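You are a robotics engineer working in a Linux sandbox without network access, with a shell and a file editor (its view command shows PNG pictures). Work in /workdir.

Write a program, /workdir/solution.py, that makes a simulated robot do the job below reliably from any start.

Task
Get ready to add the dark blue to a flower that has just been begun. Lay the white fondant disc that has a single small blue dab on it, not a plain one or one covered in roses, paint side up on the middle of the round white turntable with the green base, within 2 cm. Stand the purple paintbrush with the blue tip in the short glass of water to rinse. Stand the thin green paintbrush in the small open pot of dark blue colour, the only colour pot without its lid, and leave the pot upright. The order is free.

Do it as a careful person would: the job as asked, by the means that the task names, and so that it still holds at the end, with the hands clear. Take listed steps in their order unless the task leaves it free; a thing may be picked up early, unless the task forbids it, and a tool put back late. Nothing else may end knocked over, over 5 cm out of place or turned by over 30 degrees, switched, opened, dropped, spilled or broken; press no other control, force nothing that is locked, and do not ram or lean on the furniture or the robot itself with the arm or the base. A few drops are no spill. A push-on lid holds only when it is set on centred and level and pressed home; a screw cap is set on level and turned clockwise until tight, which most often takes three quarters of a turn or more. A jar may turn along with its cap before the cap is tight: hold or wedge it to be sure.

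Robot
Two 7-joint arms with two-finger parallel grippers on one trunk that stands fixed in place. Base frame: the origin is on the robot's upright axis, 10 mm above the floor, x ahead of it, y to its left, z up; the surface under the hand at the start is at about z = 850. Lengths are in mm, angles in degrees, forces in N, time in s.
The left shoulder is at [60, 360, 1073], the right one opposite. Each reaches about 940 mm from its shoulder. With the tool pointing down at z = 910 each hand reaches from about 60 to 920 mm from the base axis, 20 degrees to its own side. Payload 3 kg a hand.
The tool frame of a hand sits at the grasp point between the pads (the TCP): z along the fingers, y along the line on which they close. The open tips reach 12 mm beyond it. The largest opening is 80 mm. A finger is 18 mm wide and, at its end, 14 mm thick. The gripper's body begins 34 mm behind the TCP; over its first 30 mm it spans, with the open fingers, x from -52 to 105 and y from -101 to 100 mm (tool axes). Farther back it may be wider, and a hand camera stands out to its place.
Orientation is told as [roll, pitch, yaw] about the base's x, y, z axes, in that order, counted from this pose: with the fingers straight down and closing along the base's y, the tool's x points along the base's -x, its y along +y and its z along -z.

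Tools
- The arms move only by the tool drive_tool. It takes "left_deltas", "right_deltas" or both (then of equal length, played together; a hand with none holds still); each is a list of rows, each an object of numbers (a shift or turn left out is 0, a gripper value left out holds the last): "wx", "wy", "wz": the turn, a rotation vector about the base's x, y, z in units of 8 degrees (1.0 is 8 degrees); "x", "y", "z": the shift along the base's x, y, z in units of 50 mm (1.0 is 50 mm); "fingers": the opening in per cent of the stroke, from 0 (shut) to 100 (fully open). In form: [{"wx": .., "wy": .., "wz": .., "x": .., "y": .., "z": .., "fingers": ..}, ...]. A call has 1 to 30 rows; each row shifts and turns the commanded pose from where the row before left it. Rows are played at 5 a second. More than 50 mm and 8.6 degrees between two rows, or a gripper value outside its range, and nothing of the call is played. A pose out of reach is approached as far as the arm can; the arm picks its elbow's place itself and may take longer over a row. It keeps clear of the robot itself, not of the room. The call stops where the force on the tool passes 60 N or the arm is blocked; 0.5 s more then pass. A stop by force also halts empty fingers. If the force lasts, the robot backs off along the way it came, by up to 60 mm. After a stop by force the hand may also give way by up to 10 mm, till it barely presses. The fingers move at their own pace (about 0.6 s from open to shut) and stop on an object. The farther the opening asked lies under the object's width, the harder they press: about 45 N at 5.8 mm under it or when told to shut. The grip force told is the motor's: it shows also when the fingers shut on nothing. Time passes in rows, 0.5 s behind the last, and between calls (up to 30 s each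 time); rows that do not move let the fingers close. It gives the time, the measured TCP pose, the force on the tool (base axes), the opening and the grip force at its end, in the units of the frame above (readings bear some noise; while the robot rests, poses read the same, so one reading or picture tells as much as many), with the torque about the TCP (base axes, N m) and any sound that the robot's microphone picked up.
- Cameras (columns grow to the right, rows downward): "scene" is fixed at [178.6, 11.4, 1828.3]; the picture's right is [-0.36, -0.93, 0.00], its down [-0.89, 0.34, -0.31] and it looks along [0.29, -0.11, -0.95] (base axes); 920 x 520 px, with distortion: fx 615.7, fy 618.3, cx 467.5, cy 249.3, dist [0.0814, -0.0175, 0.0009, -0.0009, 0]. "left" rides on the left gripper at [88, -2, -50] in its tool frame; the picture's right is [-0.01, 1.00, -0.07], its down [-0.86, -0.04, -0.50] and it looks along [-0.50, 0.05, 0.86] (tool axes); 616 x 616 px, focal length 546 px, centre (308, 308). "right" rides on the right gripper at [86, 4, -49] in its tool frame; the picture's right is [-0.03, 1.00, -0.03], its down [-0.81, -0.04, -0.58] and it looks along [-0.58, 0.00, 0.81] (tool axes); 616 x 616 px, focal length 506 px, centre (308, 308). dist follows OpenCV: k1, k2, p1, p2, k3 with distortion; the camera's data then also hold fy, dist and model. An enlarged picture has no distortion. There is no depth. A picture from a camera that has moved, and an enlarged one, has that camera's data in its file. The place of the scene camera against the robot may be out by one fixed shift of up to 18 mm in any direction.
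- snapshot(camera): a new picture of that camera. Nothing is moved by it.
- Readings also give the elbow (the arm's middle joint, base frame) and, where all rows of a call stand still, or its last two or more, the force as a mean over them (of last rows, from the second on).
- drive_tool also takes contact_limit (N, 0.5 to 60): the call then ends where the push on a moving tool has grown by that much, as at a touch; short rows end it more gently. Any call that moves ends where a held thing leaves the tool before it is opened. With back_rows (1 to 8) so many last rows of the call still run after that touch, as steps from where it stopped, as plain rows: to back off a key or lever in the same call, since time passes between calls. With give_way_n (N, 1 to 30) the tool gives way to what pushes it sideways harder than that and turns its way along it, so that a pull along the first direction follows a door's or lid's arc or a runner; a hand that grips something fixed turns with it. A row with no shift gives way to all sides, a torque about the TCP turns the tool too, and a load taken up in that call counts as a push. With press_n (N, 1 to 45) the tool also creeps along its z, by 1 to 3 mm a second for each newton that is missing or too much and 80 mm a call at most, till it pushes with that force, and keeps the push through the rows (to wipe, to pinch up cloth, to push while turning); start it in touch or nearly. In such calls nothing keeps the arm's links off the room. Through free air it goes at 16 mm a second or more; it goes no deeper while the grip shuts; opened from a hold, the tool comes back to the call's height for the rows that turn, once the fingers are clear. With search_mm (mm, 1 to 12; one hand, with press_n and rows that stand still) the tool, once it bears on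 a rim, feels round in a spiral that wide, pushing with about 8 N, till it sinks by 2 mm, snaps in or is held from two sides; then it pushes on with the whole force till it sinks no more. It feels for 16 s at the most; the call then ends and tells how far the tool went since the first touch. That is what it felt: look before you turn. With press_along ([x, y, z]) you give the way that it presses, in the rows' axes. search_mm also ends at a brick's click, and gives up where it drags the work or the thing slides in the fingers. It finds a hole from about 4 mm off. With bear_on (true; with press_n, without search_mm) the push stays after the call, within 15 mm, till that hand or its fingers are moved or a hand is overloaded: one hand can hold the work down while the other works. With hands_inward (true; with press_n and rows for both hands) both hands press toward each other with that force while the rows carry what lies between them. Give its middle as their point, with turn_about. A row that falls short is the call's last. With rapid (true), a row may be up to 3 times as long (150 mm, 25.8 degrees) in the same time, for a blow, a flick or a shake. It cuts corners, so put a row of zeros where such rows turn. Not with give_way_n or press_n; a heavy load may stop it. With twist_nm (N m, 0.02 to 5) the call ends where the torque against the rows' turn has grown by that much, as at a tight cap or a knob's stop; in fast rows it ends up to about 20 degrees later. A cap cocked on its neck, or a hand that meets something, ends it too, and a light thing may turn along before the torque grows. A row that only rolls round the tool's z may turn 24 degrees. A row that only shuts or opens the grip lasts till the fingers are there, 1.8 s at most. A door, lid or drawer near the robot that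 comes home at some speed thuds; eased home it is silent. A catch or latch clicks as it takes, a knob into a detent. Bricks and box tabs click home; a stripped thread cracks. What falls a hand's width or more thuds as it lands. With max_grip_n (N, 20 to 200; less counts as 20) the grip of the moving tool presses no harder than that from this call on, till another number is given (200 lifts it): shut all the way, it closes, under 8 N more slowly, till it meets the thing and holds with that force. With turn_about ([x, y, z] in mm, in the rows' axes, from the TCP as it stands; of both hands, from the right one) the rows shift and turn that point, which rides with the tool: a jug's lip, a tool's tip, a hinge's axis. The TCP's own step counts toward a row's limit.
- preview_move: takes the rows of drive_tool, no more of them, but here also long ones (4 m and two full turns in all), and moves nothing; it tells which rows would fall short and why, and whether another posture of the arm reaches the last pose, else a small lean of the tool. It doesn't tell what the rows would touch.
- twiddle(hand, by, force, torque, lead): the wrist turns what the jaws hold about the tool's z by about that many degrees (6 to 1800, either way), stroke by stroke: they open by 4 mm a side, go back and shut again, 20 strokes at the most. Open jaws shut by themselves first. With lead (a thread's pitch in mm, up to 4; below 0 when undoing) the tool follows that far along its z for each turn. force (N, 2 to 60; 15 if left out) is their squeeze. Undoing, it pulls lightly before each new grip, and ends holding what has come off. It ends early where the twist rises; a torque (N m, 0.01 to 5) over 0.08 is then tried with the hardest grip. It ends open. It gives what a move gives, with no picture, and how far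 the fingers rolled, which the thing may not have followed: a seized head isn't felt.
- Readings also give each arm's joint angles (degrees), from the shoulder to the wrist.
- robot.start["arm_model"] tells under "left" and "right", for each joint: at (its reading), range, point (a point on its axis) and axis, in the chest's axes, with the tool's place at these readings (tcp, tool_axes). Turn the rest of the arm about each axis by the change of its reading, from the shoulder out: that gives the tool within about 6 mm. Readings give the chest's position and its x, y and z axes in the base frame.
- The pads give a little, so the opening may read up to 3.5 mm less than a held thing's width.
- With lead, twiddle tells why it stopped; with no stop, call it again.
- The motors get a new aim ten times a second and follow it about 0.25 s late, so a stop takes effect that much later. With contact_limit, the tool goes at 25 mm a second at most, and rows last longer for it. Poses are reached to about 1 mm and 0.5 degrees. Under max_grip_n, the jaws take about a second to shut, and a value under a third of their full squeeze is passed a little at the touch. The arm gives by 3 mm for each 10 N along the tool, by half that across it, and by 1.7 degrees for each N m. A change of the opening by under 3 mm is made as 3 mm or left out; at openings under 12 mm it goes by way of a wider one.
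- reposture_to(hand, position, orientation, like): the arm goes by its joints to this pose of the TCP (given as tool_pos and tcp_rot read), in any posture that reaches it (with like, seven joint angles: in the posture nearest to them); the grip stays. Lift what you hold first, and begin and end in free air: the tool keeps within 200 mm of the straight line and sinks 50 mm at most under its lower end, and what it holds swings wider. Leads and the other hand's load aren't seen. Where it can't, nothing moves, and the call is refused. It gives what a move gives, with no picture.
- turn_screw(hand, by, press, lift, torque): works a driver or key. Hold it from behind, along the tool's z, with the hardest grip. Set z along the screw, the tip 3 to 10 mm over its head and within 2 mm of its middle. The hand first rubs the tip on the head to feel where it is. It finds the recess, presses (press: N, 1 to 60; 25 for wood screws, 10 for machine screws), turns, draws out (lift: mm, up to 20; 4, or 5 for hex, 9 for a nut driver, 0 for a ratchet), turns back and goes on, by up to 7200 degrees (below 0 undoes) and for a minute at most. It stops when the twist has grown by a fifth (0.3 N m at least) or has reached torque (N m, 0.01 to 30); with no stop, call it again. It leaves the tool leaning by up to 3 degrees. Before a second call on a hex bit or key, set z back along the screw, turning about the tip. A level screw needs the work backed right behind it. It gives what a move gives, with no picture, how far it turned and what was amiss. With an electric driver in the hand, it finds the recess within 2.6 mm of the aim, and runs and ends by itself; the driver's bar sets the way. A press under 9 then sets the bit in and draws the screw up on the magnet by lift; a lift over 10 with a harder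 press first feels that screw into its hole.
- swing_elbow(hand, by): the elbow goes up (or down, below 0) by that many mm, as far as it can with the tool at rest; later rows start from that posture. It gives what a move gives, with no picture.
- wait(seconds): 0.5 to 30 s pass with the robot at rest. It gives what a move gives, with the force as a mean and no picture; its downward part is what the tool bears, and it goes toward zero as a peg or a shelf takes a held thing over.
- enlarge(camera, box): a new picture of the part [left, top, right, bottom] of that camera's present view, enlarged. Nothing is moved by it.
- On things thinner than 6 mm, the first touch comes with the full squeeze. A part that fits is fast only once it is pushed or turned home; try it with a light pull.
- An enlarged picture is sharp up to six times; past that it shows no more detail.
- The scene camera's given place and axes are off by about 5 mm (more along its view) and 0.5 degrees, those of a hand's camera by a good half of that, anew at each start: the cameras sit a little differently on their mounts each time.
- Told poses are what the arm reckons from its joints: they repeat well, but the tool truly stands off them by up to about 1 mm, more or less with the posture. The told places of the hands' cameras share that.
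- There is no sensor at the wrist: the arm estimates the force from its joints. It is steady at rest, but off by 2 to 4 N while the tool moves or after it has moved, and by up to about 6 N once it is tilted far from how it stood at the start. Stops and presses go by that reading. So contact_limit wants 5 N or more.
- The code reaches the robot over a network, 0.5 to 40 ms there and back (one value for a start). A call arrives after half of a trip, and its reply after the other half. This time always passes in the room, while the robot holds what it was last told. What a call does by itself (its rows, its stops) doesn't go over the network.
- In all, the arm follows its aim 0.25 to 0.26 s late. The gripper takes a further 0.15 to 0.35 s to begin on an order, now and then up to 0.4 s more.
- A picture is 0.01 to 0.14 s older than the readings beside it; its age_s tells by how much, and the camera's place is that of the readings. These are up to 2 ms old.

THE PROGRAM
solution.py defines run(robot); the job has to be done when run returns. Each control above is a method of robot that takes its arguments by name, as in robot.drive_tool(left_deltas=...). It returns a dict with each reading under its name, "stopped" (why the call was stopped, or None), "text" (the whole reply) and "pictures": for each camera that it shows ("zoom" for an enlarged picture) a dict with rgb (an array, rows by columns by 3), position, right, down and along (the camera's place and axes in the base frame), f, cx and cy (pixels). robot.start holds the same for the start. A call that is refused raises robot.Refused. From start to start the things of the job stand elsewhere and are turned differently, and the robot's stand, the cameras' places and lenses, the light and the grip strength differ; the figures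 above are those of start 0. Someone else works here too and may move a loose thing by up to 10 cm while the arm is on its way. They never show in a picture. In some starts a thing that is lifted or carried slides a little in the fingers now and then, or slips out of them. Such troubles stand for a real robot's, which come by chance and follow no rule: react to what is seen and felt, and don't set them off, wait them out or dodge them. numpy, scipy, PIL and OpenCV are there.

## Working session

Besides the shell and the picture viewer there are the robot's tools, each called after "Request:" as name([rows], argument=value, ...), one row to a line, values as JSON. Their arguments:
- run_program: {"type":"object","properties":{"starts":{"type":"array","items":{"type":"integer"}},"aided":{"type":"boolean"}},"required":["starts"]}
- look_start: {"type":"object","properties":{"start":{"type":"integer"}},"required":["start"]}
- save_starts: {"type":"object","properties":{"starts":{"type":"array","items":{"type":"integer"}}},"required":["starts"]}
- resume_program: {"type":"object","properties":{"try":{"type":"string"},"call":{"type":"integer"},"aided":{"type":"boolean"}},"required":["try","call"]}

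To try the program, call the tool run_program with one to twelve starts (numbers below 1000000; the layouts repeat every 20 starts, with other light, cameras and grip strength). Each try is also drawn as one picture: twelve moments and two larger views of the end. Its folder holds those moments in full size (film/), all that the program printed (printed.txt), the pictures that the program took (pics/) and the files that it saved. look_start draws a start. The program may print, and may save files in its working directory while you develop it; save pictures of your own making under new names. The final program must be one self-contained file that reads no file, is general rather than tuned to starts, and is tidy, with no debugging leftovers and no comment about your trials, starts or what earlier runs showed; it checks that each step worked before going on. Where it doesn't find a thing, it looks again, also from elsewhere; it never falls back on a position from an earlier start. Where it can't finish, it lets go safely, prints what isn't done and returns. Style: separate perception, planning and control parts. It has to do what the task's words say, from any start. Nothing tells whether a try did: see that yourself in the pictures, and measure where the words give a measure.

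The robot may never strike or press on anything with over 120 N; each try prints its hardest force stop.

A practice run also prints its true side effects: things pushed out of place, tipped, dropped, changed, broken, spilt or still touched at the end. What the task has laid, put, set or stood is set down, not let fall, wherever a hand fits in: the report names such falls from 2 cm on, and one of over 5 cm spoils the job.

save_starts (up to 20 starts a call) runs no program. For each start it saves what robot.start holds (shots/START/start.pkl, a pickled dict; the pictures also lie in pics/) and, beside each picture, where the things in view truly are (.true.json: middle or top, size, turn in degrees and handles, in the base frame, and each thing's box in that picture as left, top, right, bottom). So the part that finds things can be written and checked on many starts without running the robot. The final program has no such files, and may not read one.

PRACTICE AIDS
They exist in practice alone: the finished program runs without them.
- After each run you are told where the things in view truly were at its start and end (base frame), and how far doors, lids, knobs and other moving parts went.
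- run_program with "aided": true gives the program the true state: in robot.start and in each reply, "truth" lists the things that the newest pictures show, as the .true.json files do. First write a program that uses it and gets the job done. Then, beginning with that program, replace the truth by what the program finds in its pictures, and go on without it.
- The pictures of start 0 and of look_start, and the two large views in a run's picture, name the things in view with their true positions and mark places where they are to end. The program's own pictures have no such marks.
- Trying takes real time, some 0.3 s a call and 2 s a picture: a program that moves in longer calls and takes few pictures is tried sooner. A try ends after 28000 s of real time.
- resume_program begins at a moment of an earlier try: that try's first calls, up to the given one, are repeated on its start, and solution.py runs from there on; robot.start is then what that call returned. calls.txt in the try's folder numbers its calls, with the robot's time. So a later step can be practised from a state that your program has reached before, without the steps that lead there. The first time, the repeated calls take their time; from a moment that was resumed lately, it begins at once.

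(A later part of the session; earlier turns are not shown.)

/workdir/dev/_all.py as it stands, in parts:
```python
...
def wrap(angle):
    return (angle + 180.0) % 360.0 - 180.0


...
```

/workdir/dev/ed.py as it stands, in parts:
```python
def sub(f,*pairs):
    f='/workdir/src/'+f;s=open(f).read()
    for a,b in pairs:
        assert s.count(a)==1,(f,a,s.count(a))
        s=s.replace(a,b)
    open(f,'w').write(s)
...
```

```bash
cd /workdir && cat src/00_head.py src/15_things.py src/30_find.py src/35_checks.py
```

```text
"""Lay the dabbed fondant disc on the turntable, stand the purple brush in the
water glass and the green brush in the open colour pot.

Parts: geometry, perception (calibration and finding things), planning (arm
model, clearances, choice of grasps), control (moves and grips) and the job,
which looks, acts, checks and tries again.  Lengths are in mm, angles in degrees.
"""
import itertools
from contextlib import suppress
from dataclasses import dataclass, field, replace
from functools import cached_property

import cv2
import numpy as np
from scipy import ndimage, optimize
from scipy.spatial import distance
from scipy.spatial.transform import Rotation


# =============================================================================
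# The things of the job
# =============================================================================

@dataclass(frozen=True)
class RoundKind:
    name: str
    radius: float        # of the circle that shows at its top
    height: float
    girth: float         # its largest radius
    floor: float = 0.0   # of a vessel: the height of its bottom inside
    rest: float = 0.0    # of a vessel: how far off centre a brush that leans on the rim passes the mouth


@dataclass(frozen=True)
class BrushKind:
    name: str
    hue: float           # the direction of the handle's tint (see View.tint)
    bristle_hue: float
    head: float          # the length of ferrule and bristles
    ferrule: float = 27.3
    handle: float = 114.5


BLUE, ORANGE = 142.0, -58.0
DISC = RoundKind("dabbed disc", 34.5, 4.0, 35.5)
PLAIN_DISC = replace(DISC, name="other disc")
TURNTABLE = RoundKind("turntable", 79.0, 50.0, 80.0)
GLASS = RoundKind("water glass", 33.7, 80.0, 35.5, floor=8.0, rest=28.0)
POT = RoundKind("open colour pot", 13.5, 36.0, 18.0, floor=2.0, rest=8.2)
PURPLE_BRUSH = BrushKind("purple brush", 43.0, BLUE, 35.0)
GREEN_BRUSH = BrushKind("green brush", -154.0, ORANGE, 38.0)
OTHER_BRUSHES = (BrushKind("pink brush", 18.0, ORANGE, 44.0), BrushKind("orange brush", ORANGE, ORANGE, 40.0))
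BRUSH_RADIUS = 3.7
DESTINATION = {DISC: TURNTABLE, PURPLE_BRUSH: GLASS, GREEN_BRUSH: POT}


@dataclass
class Round:
    """A round thing, told by the middle of its top."""
    kind: RoundKind
    centre: np.ndarray
    score: float = 1.0

    @property
    def foot_z(self):
        return self.centre[2] - self.kind.height

    def carried(self, pose):
        return replace(self, centre=pose.to_base(self.centre))

    def shifted(self, shift):
        return replace(self, centre=self.centre + shift)

    def same_as(self, other, within):
        return level_gap(self.centre, other.centre) < within

    def balls(self):
        """Its top and wall as rows of x, y, z, radius."""
        circles = [(self.kind.girth, depth) for depth in np.arange(0, self.kind.height, 16)]
        circles += [(radius, 0) for radius in np.arange(self.kind.girth - 16, 0, -16)]
        return as_balls(np.concatenate([ring_points(self.centre - depth * UP, radius, int(radius * 0.7) + 3)[:, 0]
                                        for radius, depth in circles]), 0.5)


@dataclass
class Brush:
    """A brush, told by its collar (where handle and ferrule meet) and the way to its tip."""
    kind: BrushKind
    collar: np.ndarray
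    way: np.ndarray
    score: float = 1.0

    def point(self, from_tip):
        return self.collar + np.multiply.outer(self.kind.head - np.asarray(from_tip), self.way)

    @property
    def length(self):
        return self.kind.head + self.kind.handle

    @property
    def tip(self):
        return self.point(0)

    @property
    def centre(self):
        return self.point(self.length / 2)

    @property
    def foot_z(self):
        return self.centre[2] - BRUSH_RADIUS

    def carried(self, pose):
        return replace(self, collar=pose.to_base(self.collar), way=pose.axes @ self.way)

    def shifted(self, shift):
        return replace(self, collar=self.collar + shift)

    def same_as(self, other, within):
        return level_gap(self.centre, other.centre) < within and self.way @ other.way > 0.9

    def balls(self):
        return as_balls(self.point(np.linspace(0, self.length, 20)), BRUSH_RADIUS)


# =============================================================================
# Perception: finding things
# =============================================================================

def colour_strength(tint, hue):
    """How strongly each pixel shows that hue."""
    along = tint[..., 0] * float(cos(hue)) + tint[..., 1] * float(sin(hue))
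    aside = tint[..., 1] * float(cos(hue)) - tint[..., 0] * float(sin(hue))
    return along - np.abs(aside)


def best_peaks(score, spacing, least, count):
    rows, columns = np.nonzero((score == ndimage.maximum_filter(score, spacing)) & (score > least))
    order = np.argsort(-score[rows, columns])[:count]
    return list(zip(rows[order], columns[order]))


def correlate(image, kernel):
    return cv2.filter2D(image.astype(np.float32), -1, kernel.astype(np.float32), borderType=cv2.BORDER_CONSTANT)


def ring_candidates(view, kind, table_z, count):
    """Places round which edges run in a circle of this kind's size, at this kind's height."""
    z = table_z + kind.height
    grid = view.footprint(z, 1.25)
    light, seen = view.sample(blurred(view.light, 0.8), grid.points(z))
    seen = shrunk(seen, 2)
    along_x, along_y = np.gradient(light - blurred(light, 4))
    slope = (along_x + 1j * along_y) * seen
    edges = slope ** 2 / (np.abs(slope) ** 2 + 0.02 ** 2)
    steps = np.arange(-int(kind.radius / grid.cell) - 6, int(kind.radius / grid.cell) + 7) * grid.cell
    spokes = steps[:, None] + 1j * steps
    ring = np.exp(-0.5 * ((np.abs(spokes) - kind.radius) / (0.6 + 0.015 * kind.radius)) ** 2)
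    ring /= ring.sum()
    wanted = ring * np.exp(2j * np.angle(spokes))
    score = correlate(edges.real, wanted.real) + correlate(edges.imag, wanted.imag)
    score /= np.maximum(correlate(seen, ring), 0.6)
    return [grid.place(*peak, z) for peak in best_peaks(score, 15, 0.1, count)]


def fit_ring(view, kind, centre, reach=3.0, least_seen=0.55):
    """The kind's circle near a guess.  Its score is the share of it, in view, that shows clearly."""
    step, band = 0.2, 6.0
    radii = np.arange(max(1.0, kind.radius - band - reach), kind.radius + band + reach, step)
    light, seen = view.sample(view.light, ring_points(centre, radii, 480))
    light = light.reshape(120, 4, -1).mean(1)
    seen = ndimage.minimum_filter1d(seen.reshape(120, 4, -1).all(1), 7, axis=1)
    sigma = max(0.3, 0.8 * view.pixel_size(centre)) / step
    if kind is GLASS:
        response = ndimage.gaussian_filter1d(light - light.mean(), max(sigma, 0.9 / step), axis=1, order=2)
    elif kind is POT:
        response = ndimage.gaussian_filter1d(np.exp(1.5 * light), sigma, axis=1, order=1)
        response *= np.where(radii < kind.radius + reach + 1, 1.0, 0.5)
    else:
        response = ndimage.gaussian_filter1d(light, sigma, axis=1, order=1)
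        response = np.maximum(-response, 0.7 * response)
    usable = seen[:, np.abs(radii - kind.radius) < 1.5].all(1)
    if usable.mean() < least_seen:
        return None
    response = (np.maximum(response, 0) * seen)[usable]
    response /= response.max(1, keepdims=True) + 1e-9
    spokes = heading((np.arange(120)[usable] + 0.375) * 3)[:, :2]

    def trace(circles):
        """Where each spoke meets each circle (shift in x, shift in y, radius)."""
        along = circles[..., :2] @ spokes.T
        aside = (circles[..., :2] ** 2).sum(-1, keepdims=True) - along ** 2
        return along + np.sqrt(np.maximum(circles[..., 2:] ** 2 - aside, 0))

    tolerance = 1.8 if kind.radius > 30 else 1.0
    shifts = np.arange(-reach, reach + 0.1, 0.5)
    circles = np.array(list(itertools.product(shifts, shifts, kind.radius * np.linspace(0.95, 1.05, 9))))
    columns = np.clip(np.rint((trace(circles) - radii[0]) / step).astype(int), 0, len(radii) - 1)
    votes = ndimage.gaussian_filter1d(response ** 2, 0.4 * tolerance / step, axis=1)
    circle = circles[votes[np.arange(len(spokes)), columns].sum(1).argmax()]
    near = response * (np.abs(radii - trace(circle)[:, None]) < tolerance)
    edge, clear = radii[near.argmax(1)], near.max(1) > 0.9
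    circle = optimize.least_squares(lambda c: np.r_[(trace(c) - edge)[clear], 2 * (c[2] - kind.radius)], circle).x
    return Round(kind, centre + [circle[0], circle[1], 0], clear.mean())


def surface(view, centre, radii):
    """The usual tint of a round patch, and how mottled it is."""
    grid = Grid.around(centre, radii[1] + 6, 1.0)
    points = grid.points(centre[2])
    tint, seen = view.sample(view.tint, points)
    light = view.sample(view.light, points)[0]
    inside = shrunk(seen, 3) & (radii[0] <= level_gap(points, centre)) & (level_gap(points, centre) < radii[1])
    if inside.sum() < 50:
        return np.zeros(2), np.inf
    return np.median(tint[inside], 0), np.median(np.abs(blurred(light, 1.5) - blurred(light, 4))[inside])


def clear_rings(view, kind, table_z, count):
    rings = [fit_ring(view, kind, centre) for centre in ring_candidates(view, kind, table_z, count)]
    return [ring for ring in rings if ring and ring.score > 0.6]


def find_turntables(view, table_z):
    return [ring for ring in clear_rings(view, TURNTABLE, table_z, 3)
            if surface(view, ring.centre, (42, 72))[1] < 0.012]


def find_glasses(view, table_z):
    """Dark rims with bluish water under them."""
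    found = []
    for ring in clear_rings(view, GLASS, table_z, 4):
        red, blue = surface(view, ring.centre - 0.45 * GLASS.height * UP, (0, 25))[0]
        if 0.015 < blue - red < 0.25 and ring.score > 0.68:
            found.append(ring)
    return found


def has_single_dab(view, centre):
    """Whether the disc there bears one small blue spot and no other colour."""
    grid = Grid.around(centre, DISC.radius, 0.5)
    points = grid.points(centre[2])
    tint, seen = view.sample(view.tint, points)
    inside = seen & (level_gap(points, centre) < DISC.radius - 3)
    tint = (tint - np.median(tint[inside], 0)) * inside[..., None]
    labels, _ = ndimage.label(colour_strength(tint, BLUE) > 0.2)
    dab = np.bincount(labels.ravel(), minlength=2)[1:].max() * grid.cell ** 2
    coloured = (np.linalg.norm(tint, axis=2) > 0.3).sum() * grid.cell ** 2
    return 25 < dab < 170 and coloured < 1.3 * dab + 15


def find_discs(view, table_z):
    """Smooth white discs lying at that height, the dabbed one and others."""
    found = []
    for ring in clear_rings(view, DISC, table_z, 8):
        (red, blue), mottle = surface(view, ring.centre, (0, 26))
        if mottle < 0.013 and -0.01 < red - blue < 0.2:
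            found.append(ring if has_single_dab(view, ring.centre) else replace(ring, kind=PLAIN_DISC))
    return found


def holds_dark_colour(view, pot):
    light, seen = view.sample(view.light, ring_points(pot.centre, np.r_[np.sqrt(np.arange(8, 140, 12)), POT.radius + 1]))
    return seen.mean() > 0.6 and np.median(light[:, -1]) - np.percentile(light[:, :-1], 20) > 1.2


def find_pots(view, table_z):
    """Near-black spots in a white ring."""
    z = table_z + POT.height
    grid = view.footprint(z, 1.25)
    light, seen = view.sample(view.light, grid.points(z - 6))
    spot = cv2.getStructuringElement(cv2.MORPH_ELLIPSE, (29, 29))
    hollow = blurred(cv2.morphologyEx(light, cv2.MORPH_BLACKHAT, spot) * seen, 5)
    pots = [fit_ring(view, POT, grid.place(*peak, z), reach=7) for peak in best_peaks(hollow, 21, 0.5, 5)]
    pots = [fit_ring(view, POT, pot.centre, reach=1) for pot in pots if pot]
    return [pot for pot in pots if pot and pot.score > 0.73 and holds_dark_colour(view, pot)]


def strip(view, image, origin, way, across, along, aside):
    """The image straightened along a line: rows run along it, columns across."""
    return view.sample(image, origin + along[:, None, None] * way + aside[:, None] * across)


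def read_brush(view, kind, middle, way):
    """The brush that lies near a level line, if there is one, with the end that bears the bristles."""
    along, aside = np.arange(-130, 130, 0.5), np.arange(-9, 9.1, 0.5)
    core, flank = np.abs(aside) < 2.6, np.abs(aside) > 5.4
    for _ in range(3):
        across = np.cross(UP, way)
        tint, seen = strip(view, view.tint, middle, way, across, along, aside)
        tint = tint - ndimage.uniform_filter1d(np.median(tint[:, flank], 1, keepdims=True), 15, axis=0)
        colour = np.maximum(colour_strength(tint, kind.hue), 0) * seen
        profile = colour[:, core].mean(1)
        least = max(0.06, 0.45 * np.percentile(profile, 75))
        runs, count = ndimage.label(ndimage.binary_closing(ndimage.median_filter(profile, 5) > least, np.ones(20)))
        if not count:
            return None
        handle = runs == 1 + np.bincount(runs)[1:].argmax()
        ends = along[handle][[0, -1]]
        if np.ptp(ends) < 30:
            return None
        weights = colour[handle] ** 2 + 1e-9
        slope, offset = np.polyfit(along[handle], weights @ aside / weights.sum(1), 1, w=profile[handle] + 1e-3)
        middle = middle + ends.mean() * way + (offset + slope * ends.mean()) * across
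        way = unit(way + slope * across)
    hue = bearing(np.median(tint[handle][:, core], (0, 1)))
    if abs(np.ptp(ends) / kind.handle - 1) > 0.09 or abs(wrap(hue - kind.hue)) > 15:
        return None
    light = strip(view, view.light, middle, way, across, along, aside)[0]
    detail = np.abs(light - ndimage.gaussian_filter1d(light, 3, axis=1))[:, np.abs(aside) < 4].mean(1)
    bristle = ndimage.uniform_filter1d(colour_strength(tint, kind.bristle_hue), 8, axis=0)
    bristle = bristle[:, core].max(1) - np.maximum(bristle[:, flank].max(1), 0)
    signs = []
    for beyond in (ends[0] - along, along - ends[1]):
        ferrule, tuft = (4 < beyond) & (beyond < 22), np.abs(beyond - kind.head + 6) < 5
        if not seen[(0 < beyond) & (beyond < 6)][:, core].all():
            return None
        in_view = seen[tuft][:, core].all()
        signs.append(in_view * (min(bristle[tuft].max(), 0.3) + min(2 * detail[ferrule].mean(), 0.1)))
    if max(signs) < 0.09 or min(signs) < -0.06 or np.ptp(signs) < 0.06:
        return None
    way = way if signs[1] > signs[0] else -way
    return Brush(kind, middle + way * np.ptp(ends) / 2, way, min(1.0, np.ptp(signs) / 0.3))


def find_brushes(view, kind, table_z):
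    """Brushes of that kind lying flat at that height."""
    z = table_z + BRUSH_RADIUS
    grid = view.footprint(z, 1.0)
    tint, seen = view.sample(view.tint, grid.points(z))
    colour = blurred(colour_strength(tint, kind.hue), 1)
    thin = cv2.morphologyEx(colour, cv2.MORPH_TOPHAT, np.ones((15, 15), np.uint8))
    labels, _ = ndimage.label(seen & (thin > 0.12) & (colour > 0.08))
    areas = np.bincount(labels.ravel())[1:]
    found = []
    for label in 1 + np.argsort(-areas)[:min(8, (areas > 120).sum())]:
        points = grid.place(*np.nonzero(labels == label), z)
        spread, ways = np.linalg.eigh(np.cov(points.T))
        if spread[2] > 8 ** 2 and spread[1] < 6 ** 2:
            brush = read_brush(view, kind, points.mean(0), ways[:, 2])
            if brush and not any(brush.same_as(other, 10) for other in found):
                found.append(brush)
    return found


def find(view, kind, table_z):
    """All things of a kind in one view, the clearest first."""
    if isinstance(kind, BrushKind):
        found = find_brushes(view, kind, table_z)
    else:
        finders = {DISC: find_discs, PLAIN_DISC: find_discs, TURNTABLE: find_turntables,
                   GLASS: find_glasses, POT: find_pots}
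        found = [thing for thing in finders[kind](view, table_z) if thing.kind is kind]
    return sorted(found, key=lambda thing: -thing.score)


def find_in_all(views, kind, table_z):
    """All things of a kind in several views, each from its best view; the best attested first."""
    sightings = [(thing.score / np.sqrt(view.pixel_size(thing.centre)), thing)
                 for view in views for thing in find(view, kind, table_z)]
    groups = []
    for weight, thing in sorted(sightings, key=lambda sighting: -sighting[0]):
        group = next((group for group in groups if group.same_as(thing, 8)), None)
        if group:
            group.score += weight
        else:
            groups.append(replace(thing, score=weight))
    return sorted(groups, key=lambda thing: -thing.score)


def relief(views, table_z):
    """Points on whatever rises from the table, and points of bare table, by where views agree."""
    grid = replace(WORK_AREA, cell=2.0)
    heights = np.r_[0, 4, np.arange(8, 90, 3)]
    smooth = [blurred(view.light, 0.9) for view in views]
    agreement = []
    for height in heights:
        points = grid.points(table_z + height)
        total, squares, count = (np.zeros(grid.shape, np.float32) for _ in range(3))
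        for view, image in zip(views, smooth):
            light, seen = view.sample(image, points)
            seen = shrunk(seen, 3)
            detail = light - blurred(light, 2)
            detail *= seen / np.sqrt(blurred(detail ** 2, 3) + 0.008 ** 2)
            total, squares, count = total + detail, squares + detail ** 2, count + seen
        agreement.append(blurred(total ** 2 - squares, 3) / (blurred(count * (count - 1), 3) + 1.5))
    agreement = np.array(agreement)
    best, top = agreement.max(0), heights[agreement.argmax(0)]
    raised = shrunk((best > 0.45) & (best > agreement[:2].max(0) + 0.2), 1)
    bare = (blurred(agreement[0], 5) > 0.35) & ~raised
    sparse = np.zeros(grid.shape, bool)
    sparse[::3, ::3] = True
    tops = grid.place(*np.indices(grid.shape), table_z + ndimage.median_filter(top, 3))
    return tops[raised & sparse], grid.points(table_z)[bare & sparse]


# =============================================================================
# Perception: checks at close range
# =============================================================================

@dataclass
class Trace:
    """How far beyond its expected place a brush's collar shows, and how long its ferrule, if that is in view."""
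    slide: float
    ferrule: float = None


class BrushStrip:
    """A hand's view of a brush between or just beyond its own fingers, straightened along that brush."""

    ALONG = np.arange(-115, 55, 0.25)
    ASIDE = np.arange(-16, 16, 0.1)
    LEAST_COLOUR = 0.08

    def __init__(self, view, brush):
        self.kind = brush.kind
        self.across = unit(np.cross(view.tool.axes[:, 2], brush.way))
        self.tint, seen = strip(view, view.tint, brush.collar, brush.way, self.across, self.ALONG, self.ASIDE)
        self.seen = seen[:, np.abs(self.ASIDE) < 7].all(1)
        colour = (self.tint @ heading(self.kind.hue)[:2]) * self.seen[:, None]
        core, flank = (ndimage.uniform_filter1d(colour, width, axis=1) for width in (60, 20))
        ridge = core - (np.roll(flank, 55, 1) + np.roll(flank, -55, 1)) / 2
        self.column = np.argmax(np.sqrt(np.clip(ridge, 0, 1)).sum(0) * (np.abs(self.ASIDE) < 9))
        self.core, self.ridge = core[:, self.column], ridge[:, self.column]

    def offset(self):
        """How far to the side the handle shows, if it does."""
        shows = self.ridge[self.seen & (self.ALONG < 0)] > self.LEAST_COLOUR
        return self.ASIDE[self.column] * self.across if shows.sum() > max(24, 0.6 * len(shows)) else None

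    def step(self, profiles, rows, around, reach):
        """The place within reach where all the profiles rise most, if that is distinct and in view."""
        kernel = np.r_[np.ones(rows), -np.ones(rows)] / rows
        rise = np.min([np.convolve(profile, kernel, "same") for profile in profiles], 0)
        rise *= np.abs(self.ALONG - around) < reach
        row = rise.argmax()
        distinct = rise[row] > self.LEAST_COLOUR and rise[row - 1] and rise[row + 1]
        return self.ALONG[row] if distinct and self.seen[row - rows:row + 12].all() else None

    def trace(self, reach):
        """The handle lets the background through, so its colour has to end both in itself and against its flanks."""
        collar = self.step([-self.core, -self.ridge], 16, 0, reach)
        if collar is None:
            return None
        bristles = (self.tint @ heading(self.kind.bristle_hue)[:2])[:, self.column - 5:self.column + 6].mean(1)
        root = self.step([bristles], 10, collar + self.kind.ferrule, 0.25 * self.kind.ferrule)
        return Trace(collar, None if root is None else root - collar)


def find_standing_brush(views, kind, vessel):
    """The brush with its tip on the vessel's bottom and its shaft on the rim that two or more views agree on."""
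    if len(views) < 2:
        return None
    shape = vessel.kind
    steps = np.linspace(-1, 1, 19) * (shape.girth + 6)
    tips = np.array([(x, y, shape.floor - shape.height) for x in steps for y in steps
                     if np.hypot(x, y) < shape.girth + 7])
    rests = ring_points(np.zeros(3), shape.rest, 90)
    ways = unit(tips - rests).reshape(-1, 3)
    tips = vessel.centre + np.tile(tips, (len(rests), 1))
    length = kind.head + kind.handle
    handles = tips[:, None] - ways[:, None] * np.linspace(0.4 * length, length - 4, 12)[:, None]
    shares = []
    for view in views:
        size = int(15 / view.pixel_size(vessel.centre))
        colour = blurred(colour_strength(view.tint, kind.hue), 1)
        thin = cv2.morphologyEx(colour, cv2.MORPH_TOPHAT, np.ones((size, size), np.uint8))
        shown, seen = view.sample(blurred(np.float32((thin > 0.08) & (colour > 0.06)), 1), handles)
        shares.append((shown * seen).mean(1))
    share = np.min(shares, 0)
    best = share.argmax()
    return Brush(kind, tips[best] - kind.head * ways[best], ways[best], share[best]) if share[best] > 0.6 else None
```

```bash
cd /workdir && cat src/50_plan.py; cat dev/cal.py dev/exp_grip.py dev/bexp.sh dev/build.sh
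```

```text
@dataclass
class Layout:
    """What is known of the table: the job's things by kind, other things, and unnamed relief."""
    table_z: float = ROUGH_TABLE_Z
    things: dict = field(default_factory=dict)
    others: list = field(default_factory=list)
    clutter: np.ndarray = field(default_factory=lambda: np.zeros((0, 3)))
    bare: np.ndarray = field(default_factory=lambda: np.zeros((0, 3)))

    def balls(self, without=()):
        things = [thing for kind, thing in self.things.items() if kind not in without] + self.others
        return np.concatenate([np.zeros((0, 4))] + [thing.balls() for thing in things])

    def set_relief(self, raised, bare):
        for thing in self.things.values():
            if isinstance(thing, Round) and thing.kind is not DISC:
                raised = raised[level_gap(raised, thing.centre) > thing.kind.girth + 20]
        self.clutter, self.bare = raised, bare


@dataclass
class Choice:
    """A pose for one hand and what it costs; with it, where the thing concerned will then be."""
    cost: float
    hand: str
    pose: Pose
    outcome: object = None


def cheapest(choices):
    return min((c for c in choices if c and np.isfinite(c.cost)), key=lambda choice: choice.cost, default=None)


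def shortfall(room, wanted, least):
    """Nothing with the wanted room, 1 with none, and infinite under the least."""
    return np.where(room < least, np.inf, np.maximum(1 - room / wanted, 0) ** 2)


def room_between(these, those):
    """The least gap between each set of balls in a stack and one other set."""
    if not these.shape[-2] or not len(those):
        return np.full(these.shape[:-2], np.inf)
    flat = these.reshape(-1, 4)
    gaps = (distance.cdist(flat[:, :3], those[:, :3]) - those[:, 3]).min(1) - flat[:, 3]
    return gaps.reshape(these.shape[:-1]).min(-1)


def room_for_boxes(poses, boxes, balls):
    """For each pose, the least gap between boxes in its frame and a set of balls."""
    boxes = np.array(boxes, float)
    middles, halves = boxes.mean(2)[:, None], np.ptp(boxes, axis=2)[:, None] / 2
    bounds = boxes[..., 0].min(0) - 45, boxes[..., 1].max(0) + 45
    room = []
    for pose in poses:
        local = pose.to_local(balls[:, :3])
        near = ((local + balls[:, 3:] > bounds[0]) & (local - balls[:, 3:] < bounds[1])).all(1)
        beyond = np.abs(local[near] - middles) - halves
        gaps = np.linalg.norm(np.maximum(beyond, 0), axis=2) + np.minimum(beyond.max(2), 0) - balls[near, 3]
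        room.append(gaps.min(initial=45.0))
    return np.array(room)


def grasp_pose(point, support_z, yaw, pitch):
    """Fingertips on the support round a point.  Pitch leans the hand so that its camera's side rises."""
    ahead = -heading(yaw)
    axes = axes_from(ahead * cos(pitch) + UP * sin(pitch), ahead * sin(pitch) - UP * cos(pitch))
    corner = np.clip(-pitch / 30, -1, 1) * (FINGER_HALF_WIDTH - 2)
    pad = axes @ [corner, 0, FINGER_REACH - 2]
    return Pose(at_height(point - pad, support_z + FINGER_REACH * cos(pitch) + FINGER_HALF_WIDTH * abs(sin(pitch))), axes)


def camera_pose(target, reach, yaw, slant):
    along = heading(yaw) * sin(slant) - UP * cos(slant)
    return Pose(target - reach * along, axes_from(heading(yaw + 90), along))


def standing_brush(kind, vessel, towards, lean, off_centre, over_floor=0.0):
    """A brush in a vessel, leaning towards a bearing and passing the mouth that far off its centre."""
    way = -(UP * cos(lean) + heading(towards) * sin(lean))
    depth = vessel.kind.height - vessel.kind.floor - over_floor
    tip = vessel.centre + off_centre * heading(towards) + way * depth / cos(lean)
    return Brush(kind, tip - kind.head * way, way)


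class Planner:
    """Chooses poses and ways by reach and by the room they leave."""

    BRUSH_OPENING = 18.0
    # A brush goes into a vessel by stages: (lean, distance off centre at the mouth, height of the tip over the bottom).
    # In the low pot it has to be let go just as it will rest, or it topples out over the rim.
    STAGES = {POT: ((20, 1.5, 46), (22, 1.5, 7), (35, POT.rest, 0)),
              GLASS: ((25, 14, 84), (25, 14, 50), (25, 14, 1.5))}
    RESTING_LEAN = 37.0
    HOVER = 55.0
    RELAY_COST = 3.0
    SURVEY = ((520, 230, 470, 0, 16), (560, 130, 440, -85, 30), (620, 170, 430, -160, 8), (520, -40, 450, -40, 14))

    def __init__(self, arms, mounts, upper_sight, layout):
        self.arms, self.mounts, self.upper_sight, self.layout = arms, mounts, upper_sight, layout

    # ---- fixed poses

    def rest(self, hand):
        return Pose(self.arms[hand].shoulder + [240, 0, 160], TOOL_DOWN)

    def survey(self, hand, variant=0):
        """High views of the hand's half of the table and of the middle, from several sides."""
        side = self.arms[hand].side
        shift = 70 * heading(120.0 * variant) if variant else np.zeros(3)
        poses = [camera_pose(np.array([x, side * y, self.layout.table_z]) + shift, reach, side * yaw, slant)
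                 @ self.mounts[hand].inverse() for x, y, reach, yaw, slant in self.SURVEY]
        return [pose for pose, slack in zip(poses, self.arms[hand].solve(poses)[1]) if slack > 0]

    # ---- costs

    def robot_balls(self, hand):
        """The other arm at rest, and both arms' columns."""
        other = HANDS[1 - HANDS.index(hand)]
        spots = [(0, -60, -60), (0, 60, -60), (0, 0, -30), (90, 0, -70), (0, 0, -150), (0, 0, -240),
                 (90, -70, -210), (90, 70, -210), (220, 0, -210)]
        columns = [arm.shoulder - drop * UP for arm in self.arms.values() for drop in (0, 110, 220)]
        return np.concatenate([as_balls(self.rest(other).to_base(spots), 85), as_balls(np.array(columns), 95)])

    def rooms(self, hand, poses, opening, held=None, without=()):
        """Per pose: slack in the joints, and room at the fingers, the body, the wrist and the held thing."""
        joints, slack = self.arms[hand].solve(poses)
        balls = np.concatenate([self.layout.balls(without), self.robot_balls(hand)])
        wrists = []
        for pose, points in zip(poses, joints):
            back = pose.to_base([(0, 0, -180), (0, 0, -245)])
            hinge = 70 * unit(np.cross(pose.axes[:, 2], points[5] - back[0]))
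            forearm = points[5] + 0.3 * (points[3] - points[5])
            wrists.append(as_balls(np.vstack([back, points[5] + hinge, points[5] - hinge, forearm]), (52, 52, 62, 62, 70)))
        wrists = np.array(wrists)
        corners = np.concatenate([box_corners(box) for box in HAND_BODY])
        lowest = np.array([pose.to_base(corners)[:, 2].min() for pose in poses])
        outermost = np.maximum(np.abs(wrists[..., 1]) - WORK_AREA.y[1], wrists[..., 0] - WORK_AREA.x[1]) + wrists[..., 3]
        loads = np.array([held.carried(pose).balls() if held else np.zeros((0, 4)) for pose in poses])
        return {"slack": slack,
                "fingers": room_for_boxes(poses, finger_boxes(opening), balls),
                "body": np.minimum(room_for_boxes(poses, HAND_BODY, balls), lowest - self.layout.table_z),
                "wrist": np.minimum(room_between(wrists, balls), -outermost.max(1)),
                "load": room_between(loads, balls)}

    def costs(self, hand, poses, opening, held=None, without=()):
        room = self.rooms(hand, poses, opening, held, without)
        unnamed = room_for_boxes(poses, list(HAND_BODY) + finger_boxes(opening), as_balls(self.layout.clutter, 0))
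        return (2 * shortfall(room["slack"], 25, 2) + 6 * shortfall(room["fingers"], 14, 1.5)
                + 6 * shortfall(room["body"], 20, 4) + 4 * shortfall(room["wrist"], 40, 0)
                + 6 * shortfall(room["load"], 25, 8) + 5 * shortfall(np.maximum(unnamed, -5), 10, -np.inf))

    def standing_costs(self, hand, poses, opening, without):
        """The costs of poses that are reached from straight above."""
        stages = [pose.shifted(rise * UP) for rise in (0, 20, self.HOVER, 110) for pose in poses]
        return self.costs(hand, stages, opening, without=without).reshape(4, -1).max(0)

    def turn_costs(self, hand, start, poses):
        arm = self.arms[hand]
        yaws = arm.attitude(np.array([pose.origin for pose in poses]), np.array([pose.axes for pose in poses]))[1]
        return np.abs(yaws - arm.attitude(start.origin, start.axes)[1]) / 400

    # ---- looking

    def look(self, hand, start, target, opening, held=None, unlike=()):
        """A close view of a point, past what the hand holds and from another side than earlier views."""
        poses, costs = [], []
        reaches = (200, 270) if isinstance(held, Brush) else (270, 340)
        tall = self.layout.balls()
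        tall = tall[(tall[:, 2] > target[2] + 10) & (level_gap(tall, target) > 45)]
        for yaw, slant, reach in itertools.product(range(0, 360, 20), (14, 24, 34), reaches):
            camera = camera_pose(target, reach, yaw, slant)
            if held:
                camera.axes = camera.axes @ turn([0, 14, 0] if isinstance(held, Brush) else [-11, 0, 0])
            sight = as_balls(np.linspace(target, camera.origin, 14), 25)
            likeness = sum(np.exp(-np.linalg.norm(camera.origin - eye) / 80) for eye in unlike)
            poses.append(camera @ self.mounts[hand].inverse())
            costs.append(slant / 100 + reach / 250 + 2 * likeness + 0.5 * (room_between(sight, tall) < 0))
        costs = costs + self.costs(hand, poses, opening, held) + self.turn_costs(hand, start, poses)
        return cheapest(Choice(cost, hand, pose) for cost, pose in zip(costs, poses))

    # ---- ways

    def way(self, hand, start, end, opening, held=None):
        """Up, across and down: the lowest way that is clear, and that takes no load over a vessel."""
        arm = self.arms[hand]
        vessels = [thing for kind, thing in self.layout.things.items() if held and kind in (GLASS, POT)]
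        sideways = np.cross(UP, heading(bearing(end.origin - start.origin)))
        options = []
        for height, detour in itertools.product((115, 160, 210, 260) if held else (180, 230, 290), (0, 90, -90, 160, -160)):
            top = [Pose(at_height(pose.origin, max(pose.origin[2], self.layout.table_z + height)), pose.axes)
                   for pose in (start, end)]
            if detour:
                top.insert(1, arm.between(*top, [0.5])[0].shifted(detour * sideways))
            poses = [pose for a, b in zip(top, top[1:]) for pose in arm.between(a, b, np.linspace(0, 1, 16))]
            room = {part: gaps.min() for part, gaps in self.rooms(hand, poses, opening, held).items()}
            cost = 10 * (room.pop("slack") < 0) + 10 * shortfall(min(room.values()), 18, -np.inf)
            for vessel in vessels:
                gaps = level_gap([held.carried(pose).centre for pose in poses], vessel.centre)
                cost += gaps.min() < min(vessel.kind.girth + 45, gaps[0] - 5, gaps[-1] - 5)
            options.append((cost + 0.02 * len(options), top + [end]))
            if cost < 0.02:
                break
        return min(options, key=lambda option: option[0])[1]

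    # ---- taking

    def opening_for(self, kind):
        return FULL_OPENING if kind is DISC else self.BRUSH_OPENING

    def sight_margins(self, hand, held):
        """By what angles a held brush's collar and tip lie inside the hand's own view."""
        seen = self.mounts[hand].to_local([held.collar, held.tip])
        return self.upper_sight[hand] + np.degrees(np.arctan2(seen[:, 1], seen[:, 2]))

    def disc_grasps(self, disc, any_way):
        for yaw, pitch in itertools.product(range(0, 360, 6), (0, -12, 15, 30, 42) if any_way else (0, -12, 15)):
            yield abs(pitch) / 10, grasp_pose(disc.centre, disc.foot_z, yaw, pitch)

    def brush_grasps(self, hand, brush, any_way):
        """Grasps of the handle that keep the collar in view, or, just to move the brush, whatever holds it."""
        pitches = (-18, -8, 5, 15, 22, 30, 36, 44)
        if any_way:
            places = [(from_tip, -1) for from_tip in range(66, 144, 11)] + [(from_tip, 1) for from_tip in range(32, 122, 11)]
            for (from_tip, sense), pitch in itertools.product(places, pitches):
                yield (abs(pitch - 15) / 40 + abs(from_tip - 76) / 60,
                       grasp_pose(brush.point(from_tip), brush.foot_z, bearing(sense * brush.way), pitch))
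            return
        for from_tip, pitch in itertools.product(range(74, 130, 6), pitches):
            pose = grasp_pose(brush.point(from_tip), brush.foot_z, bearing(-brush.way), pitch)
            collar_margin, tip_margin = self.sight_margins(hand, brush.carried(pose.inverse()))
            yield (abs(pitch - 30) / 40 + abs(from_tip - 92) / 60 + shortfall(collar_margin, 8, 3)
                   + np.clip(-tip_margin / 20, 0, 0.3), pose)

    def grasps(self, hand, thing, any_way):
        """The clear ways for that hand to take the thing where it lies, the cheapest first."""
        options = self.disc_grasps(thing, any_way) if thing.kind is DISC else self.brush_grasps(hand, thing, any_way)
        costs, poses = zip(*options)
        without = (thing.kind, TURNTABLE) if thing.foot_z > self.layout.table_z + 30 else (thing.kind,)
        costs = costs + self.standing_costs(hand, poses, self.opening_for(thing.kind), without)
        return [Choice(costs[index], hand, poses[index]) for index in np.argsort(costs) if np.isfinite(costs[index])]

    def grasp_to_deliver(self, thing):
        """The cheapest grasp, counted together with the delivery that follows it."""
        best = None
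        for hand in HANDS:
            tried = []
            for grasp in self.grasps(hand, thing, any_way=False):
                held = thing.carried(grasp.pose.inverse())
                if best and grasp.cost + 0.2 > best.cost:
                    break
                if any(np.allclose(held.centre, centre, atol=0.1) for centre in tried):
                    continue
                tried.append(held.centre)
                put = self.delivery(hand, grasp.pose, held)
                if put:
                    best = cheapest([best, Choice(grasp.cost + put.cost, hand, grasp.pose, put.outcome)])
        return best

    def grasp_for(self, thing):
        """A grasp that allows the delivery, or, where that is too tight, one to move the thing: it has no outcome."""
        direct = self.grasp_to_deliver(thing)
        if direct and direct.cost < self.RELAY_COST:
            return direct
        loose = cheapest(grasp for hand in HANDS for grasp in self.grasps(hand, thing, any_way=True)[:1])
        aside = loose and self.set_aside(loose.hand, loose.pose, thing.carried(loose.pose.inverse()))
        onward = aside and self.grasp_to_deliver(aside.outcome)
        return cheapest([direct, onward and replace(loose, cost=loose.cost + onward.cost + self.RELAY_COST)])

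    # ---- putting

    def laid(self, grasp, held, spot, support_z, step):
        """Poses that lay the held thing on a spot as it lay when taken, but for a turn about the upright."""
        lying = held.carried(grasp)
        centre = at_height(spot, lying.centre[2] - lying.foot_z + support_z)
        turned = [turn(UP * angle) @ grasp.axes for angle in range(0, 360, step)]
        return [Pose(centre - axes @ held.centre, axes) for axes in turned]

    def delivery(self, hand, grasp, held):
        """The pose in which to let go of the held thing at its destination."""
        place = self.layout.things[DESTINATION[held.kind]]
        if isinstance(held, Brush):
            return self.insertion(hand, grasp, held, place)
        poses = self.laid(grasp, held, place.centre, place.centre[2], 15)
        costs = self.standing_costs(hand, poses, FULL_OPENING, (DISC, TURNTABLE)) + self.turn_costs(hand, grasp, poses)
        return cheapest(Choice(cost, hand, pose, held.carried(pose)) for cost, pose in zip(costs, poses))

    def inserted(self, held, vessel, towards):
        """The poses for the stages of a held brush, from over the vessel's mouth down to its bottom."""
        poses = []
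        for lean, off_centre, over_floor in self.STAGES[vessel.kind]:
            brush = standing_brush(held.kind, vessel, towards, lean, off_centre, over_floor)
            wanted = axes_from(brush.way, heading(towards) * cos(lean) - UP * sin(lean))
            axes = wanted @ axes_from(held.way, unit(np.cross(held.way, [0, 1, 0]))).T
            poses.append(Pose(brush.tip - axes @ held.tip, axes))
        return poses

    def insertion(self, hand, grasp, held, vessel):
        """The best bearing for the brush to lean to: clear for the hand, and out of the way afterwards."""
        bearings = range(0, 360, 20)
        stages = list(zip(*(self.inserted(held, vessel, towards) for towards in bearings)))
        down = stages[-1]
        poses = [pose for stage in stages for pose in stage] + [pose.backed(self.HOVER) for pose in down]
        costs = self.costs(hand, poses, self.BRUSH_OPENING, without=(held.kind,)).reshape(-1, len(down)).max(0)
        resting = [standing_brush(held.kind, vessel, towards, self.RESTING_LEAN, vessel.kind.rest) for towards in bearings]
        shafts = np.array([brush.balls()[6:] for brush in resting])
        costs += 3 * shortfall(room_between(shafts, self.layout.balls((held.kind, vessel.kind))), 40, 0)
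        costs += self.turn_costs(hand, grasp, down)
        for kind, thing in self.layout.things.items():
            if kind not in (held.kind, vessel.kind, DISC, TURNTABLE):
                costs += 1.5 * shortfall(level_gap(shafts[:, -1], thing.centre), 220, 0)
        return cheapest(Choice(cost, hand, pose, brush) for cost, pose, brush in zip(costs, down, resting))

    def set_aside(self, hand, grasp, held):
        """A pose in which to lay the held thing on bare table, roomy and in easy reach of both arms."""
        layout = self.layout
        spots = Grid((380, 660), (-240, 240), 20).points(layout.table_z).reshape(-1, 3)
        crowd = np.concatenate([layout.balls((held.kind,))[:, :3], layout.clutter, [[0, 0, 0]]])
        room = distance.cdist(spots[:, :2], crowd[:, :2]).min(1)
        bareness = (distance.cdist(spots, layout.bare) < 60).sum(1)
        spot_costs = 4 * shortfall(room, 160, 45) + level_gap(spots, (470, 0)) / 200 + shortfall(bareness, 150, 20)
        choices = []
        for index in np.argsort(spot_costs)[:12:3]:
            poses = self.laid(grasp, held, spots[index], layout.table_z, 30)
            lying = [held.carried(pose) for pose in poses]
            gaps = room_between(np.array([thing.balls() for thing in lying]) * [1, 1, 0, 1], as_balls(crowd * [1, 1, 0], 0))
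            costs = (spot_costs[index] + 3 * shortfall(gaps, 80, 8) + self.turn_costs(hand, grasp, poses)
                     + self.standing_costs(hand, poses, self.opening_for(held.kind), (held.kind,)))
            choices += [Choice(cost, hand, pose, thing) for cost, pose, thing in zip(costs, poses, lying)]
        return cheapest(choices)

    def brush_order(self, kinds):
        """The order in which the first brush, once it stands, hinders the second least."""
        def cost(order):
            layout = replace(self.layout, things=dict(self.layout.things))
            planner, total = Planner(self.arms, self.mounts, self.upper_sight, layout), 0.0
            for kind in order:
                known = kind in layout.things and DESTINATION[kind] in layout.things
                choice = known and planner.grasp_for(layout.things[kind])
                total += choice.cost if choice else 20.0
                if choice and choice.outcome:
                    layout.things[kind] = choice.outcome
            return total

        return list(min(itertools.permutations(kinds), key=cost)) if len(kinds) > 1 else list(kinds)

from lib import *
S=load_src()
def tool(r,h): return S.Pose(np.array(r[h+'_tool_pos']),S.Rotation.from_euler('xyz',r[h+'_tcp_rot'],degrees=True).as_matrix()@S.TOOL_DOWN)
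def views(L):
    o=[];last=L[0][2]
    for i,(n,k,r) in enumerate(L):
        if 'left_tool_pos' in r: last=r
        if n in('snapshot','enlarge'):
            c=k['camera'];p=list(r['pictures'].values())[0]
            v=S.View(c,p) if c=='scene' else S.View(c,p,tool(last,c),last[c+'_gripper_width'])
            v.reply=r; v.call=i; v.last=last; o.append(v)
    return o
import os
def load(run,n=9):
    L=log(run);V=views(L);f=f'/workdir/runs/{run}/cal.pkl'
    if os.path.exists(f): C=S.Calibration(*pickle.load(open(f,'rb')))
    else:
        C=S.Calibration(); ok=C.fit(V[:n]); assert ok; pickle.dump((C.table_z,C.offsets,C.whites),open(f,'wb'))
    for v in V:C.apply(v)
    return L,V,C
R5=[f'005_start{s}' for s in (29,31,35,37,23,26)]
if __name__=='__main__':
    for run in R5:
        t=time.time();L,V,C=load(run)
        print(run,round(time.time()-t,1),round(C.table_z,2),truth(L[0][2],'water glass')['foot_top_z'],{k:v.round(1) for k,v in C.offsets.items()})
        C2=S.Calibration();C2.fit(V[:1]+V[5:]); print('    ',round(C2.table_z,2),C2.offsets['left'].round(1),C2.offsets['right'].round(1))

def T(J,n): return next((t for t in J.rig.reading['truth'] if t['name']==n),None)
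def run(robot):
    J=Job(robot);P=J.planner;R=J.rig;H='right';N='part-painted topper'
    for hand in ('left','right'):J.use(hand)
    def see():
        J.travel(P.rest(H))
        R.reading['truth']=robot.snapshot(camera='scene')['truth']
    def op(w):
        t=R.reading['clock'];s=R.drive(H,[{'fingers':w/.8}]);a=f"{R.opening(H)}/{R.grip_force(H)}{'!' if s else ''}";dt=R.reading['clock']-t
        R.reading=robot.wait(seconds=.8)
        if R.grip_force(H)>.4 or dt>1.4 or s:print(f"{w:g}>{a},{dt:.1f}s>{R.opening(H)}/{R.grip_force(H)}",end='  ')
    see();z=J.layout.table_z=T(J,N)['foot_top_z'][0]
    for i,yaw in enumerate((0,90,30,120,60,150,15,105)):
        d=T(J,N);g=grasp_pose(np.array(d['centre']),z,yaw-60,0)
        R.set_opening(H,80);J.travel(g.shifted(40*UP));J.move(g.shifted(12*UP),speed=20)
        d=T(J,N)
        if not d or level_gap(d['centre'],g.origin)>3:see();continue
        try:
            J.move(g.shifted(4*UP),speed=20,guarded=True);R.touch_down(H,g.origin[2])
        except Trouble:continue
        z0=J.pose.origin[2];R.nudge_up(H,(.4,1.2)[(i+i//2)%2])
        print(f'  # y{yaw} up{J.pose.origin[2]-z0:.1f}',end=' ')
        for w in (70,69,68,67,66,65):
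            R.set_opening(H,w+10);op(w)
            if R.grip_force(H)>2:break
        g=J.pose;c0=g.to_local(T(J,N)['centre'])
        try:
            J.move(g.shifted(20*UP),speed=30);J.move(g.shifted(115*UP),g.shifted(115*UP+[0,-150,0]),g.shifted(115*UP),g.shifted(14*UP),speed=120)
            t=T(J,N);print('| end',(J.pose.to_local(t['centre'])-c0).round().tolist(),t['tilt'],R.grip_force(H))
            J.move(g.shifted(3*UP),speed=20);R.touch_down(H,z0)
        except Trouble as e:print('| LOST',str(e)[:50],(g.to_local(T(J,N)['centre'])-c0).round().tolist())
        R.release(H,80)
cd /workdir; cat src/*.py dev/$1 > solution.py; printf "\n_state={'n':0,'clock':0}\n" >> solution.py; cat dev/recorder.py >> solution.py
cd /workdir; cat src/*.py > solution.py; [ "$1" = log ] && cat dev/tracer.py dev/recorder.py >> solution.py; python3 -c "import ast;ast.parse(open('/workdir/solution.py').read())"; wc -l solution.py
```

```bash
cd /workdir/dev && cat ed.py && python3 - <<'E'
from ed import *
sub('30_find.py',("""    if abs(np.ptp(ends) / kind.handle - 1) > 0.09 or abs(wrap(hue - kind.hue)) > 15:""",
"""    if abs(ends.mean()) > 15 or abs(np.ptp(ends) / kind.handle - 1) > 0.09 or abs(wrap(hue - kind.hue)) > 15:"""))
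E
grep -n "abs(ends.mean()) > 15" ../src/30_find.py; ls ../runs | tail -30; cat ../runs/015_start5/printed.txt | cut -c1-400; cat ../runs/015_start10/printed.txt | cut -c1-400;  cat ../runs/015_start14/printed.txt | cut -c1-400
```

```text
def sub(f,*pairs):
    f='/workdir/src/'+f;s=open(f).read()
    for a,b in pairs:
        assert s.count(a)==1,(f,a,s.count(a))
        s=s.replace(a,b)
    open(f,'w').write(s)
def between(f,a,b,new):
    f='/workdir/src/'+f;s=open(f).read();i=s.index(a);j=s.index(b,i) if b else len(s);open(f,'w').write(s[:i]+new+s[j:])
183:    if abs(ends.mean()) > 15 or abs(np.ptp(ends) / kind.handle - 1) > 0.09 or abs(wrap(hue - kind.hue)) > 15:
011_start4
011_start43
011_start63
012_start17
012_start2
012_start3
012_start4
012_start5
012_start6
013_start10
013_start11
013_start12
013_start4
013_start5
013_start7
013_start8
013_start9
014_start13
014_start14
014_start15
014_start16
014_start18
014_start19
014_start20
014_start21
014_start8
015_start10
015_start14
015_start5
015_start9
^^^^^^^^^^^^^^^^^^
  File "solution.py", line 1777, in run
    R.set_opening(H,80);J.travel(g.shifted(40*UP));J.move(g.shifted(12*UP),speed=20)
                        ~~~~~~~~^^^^^^^^^^^^^^^^^^
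  File "solution.py", line 1398, in travel
    self.move(*way, speed=120 if self.hold else 220)
    ~~~~~~~~~^^^^^^^^^^^^^^^^^^^^^^^^^^^^^^^^^^^^^^^
  File "solution.py", line 1393, in move
    self.rig.move(self.hand, self.arms[self.hand], way, speed, guarded)
    ~~~~~~~~~~~~~^^^^^^^^^^^^^^^^^^^^^^^^^^^^^^^^^^^^^^^^^^^^^^^^^^^^^^
  File "solution.py", line 1294, in move
    raise Trouble(stopped or f"the {hand} hand fell short of its pose")
<run_path>.Trouble: the right hand fell short of its pose
```

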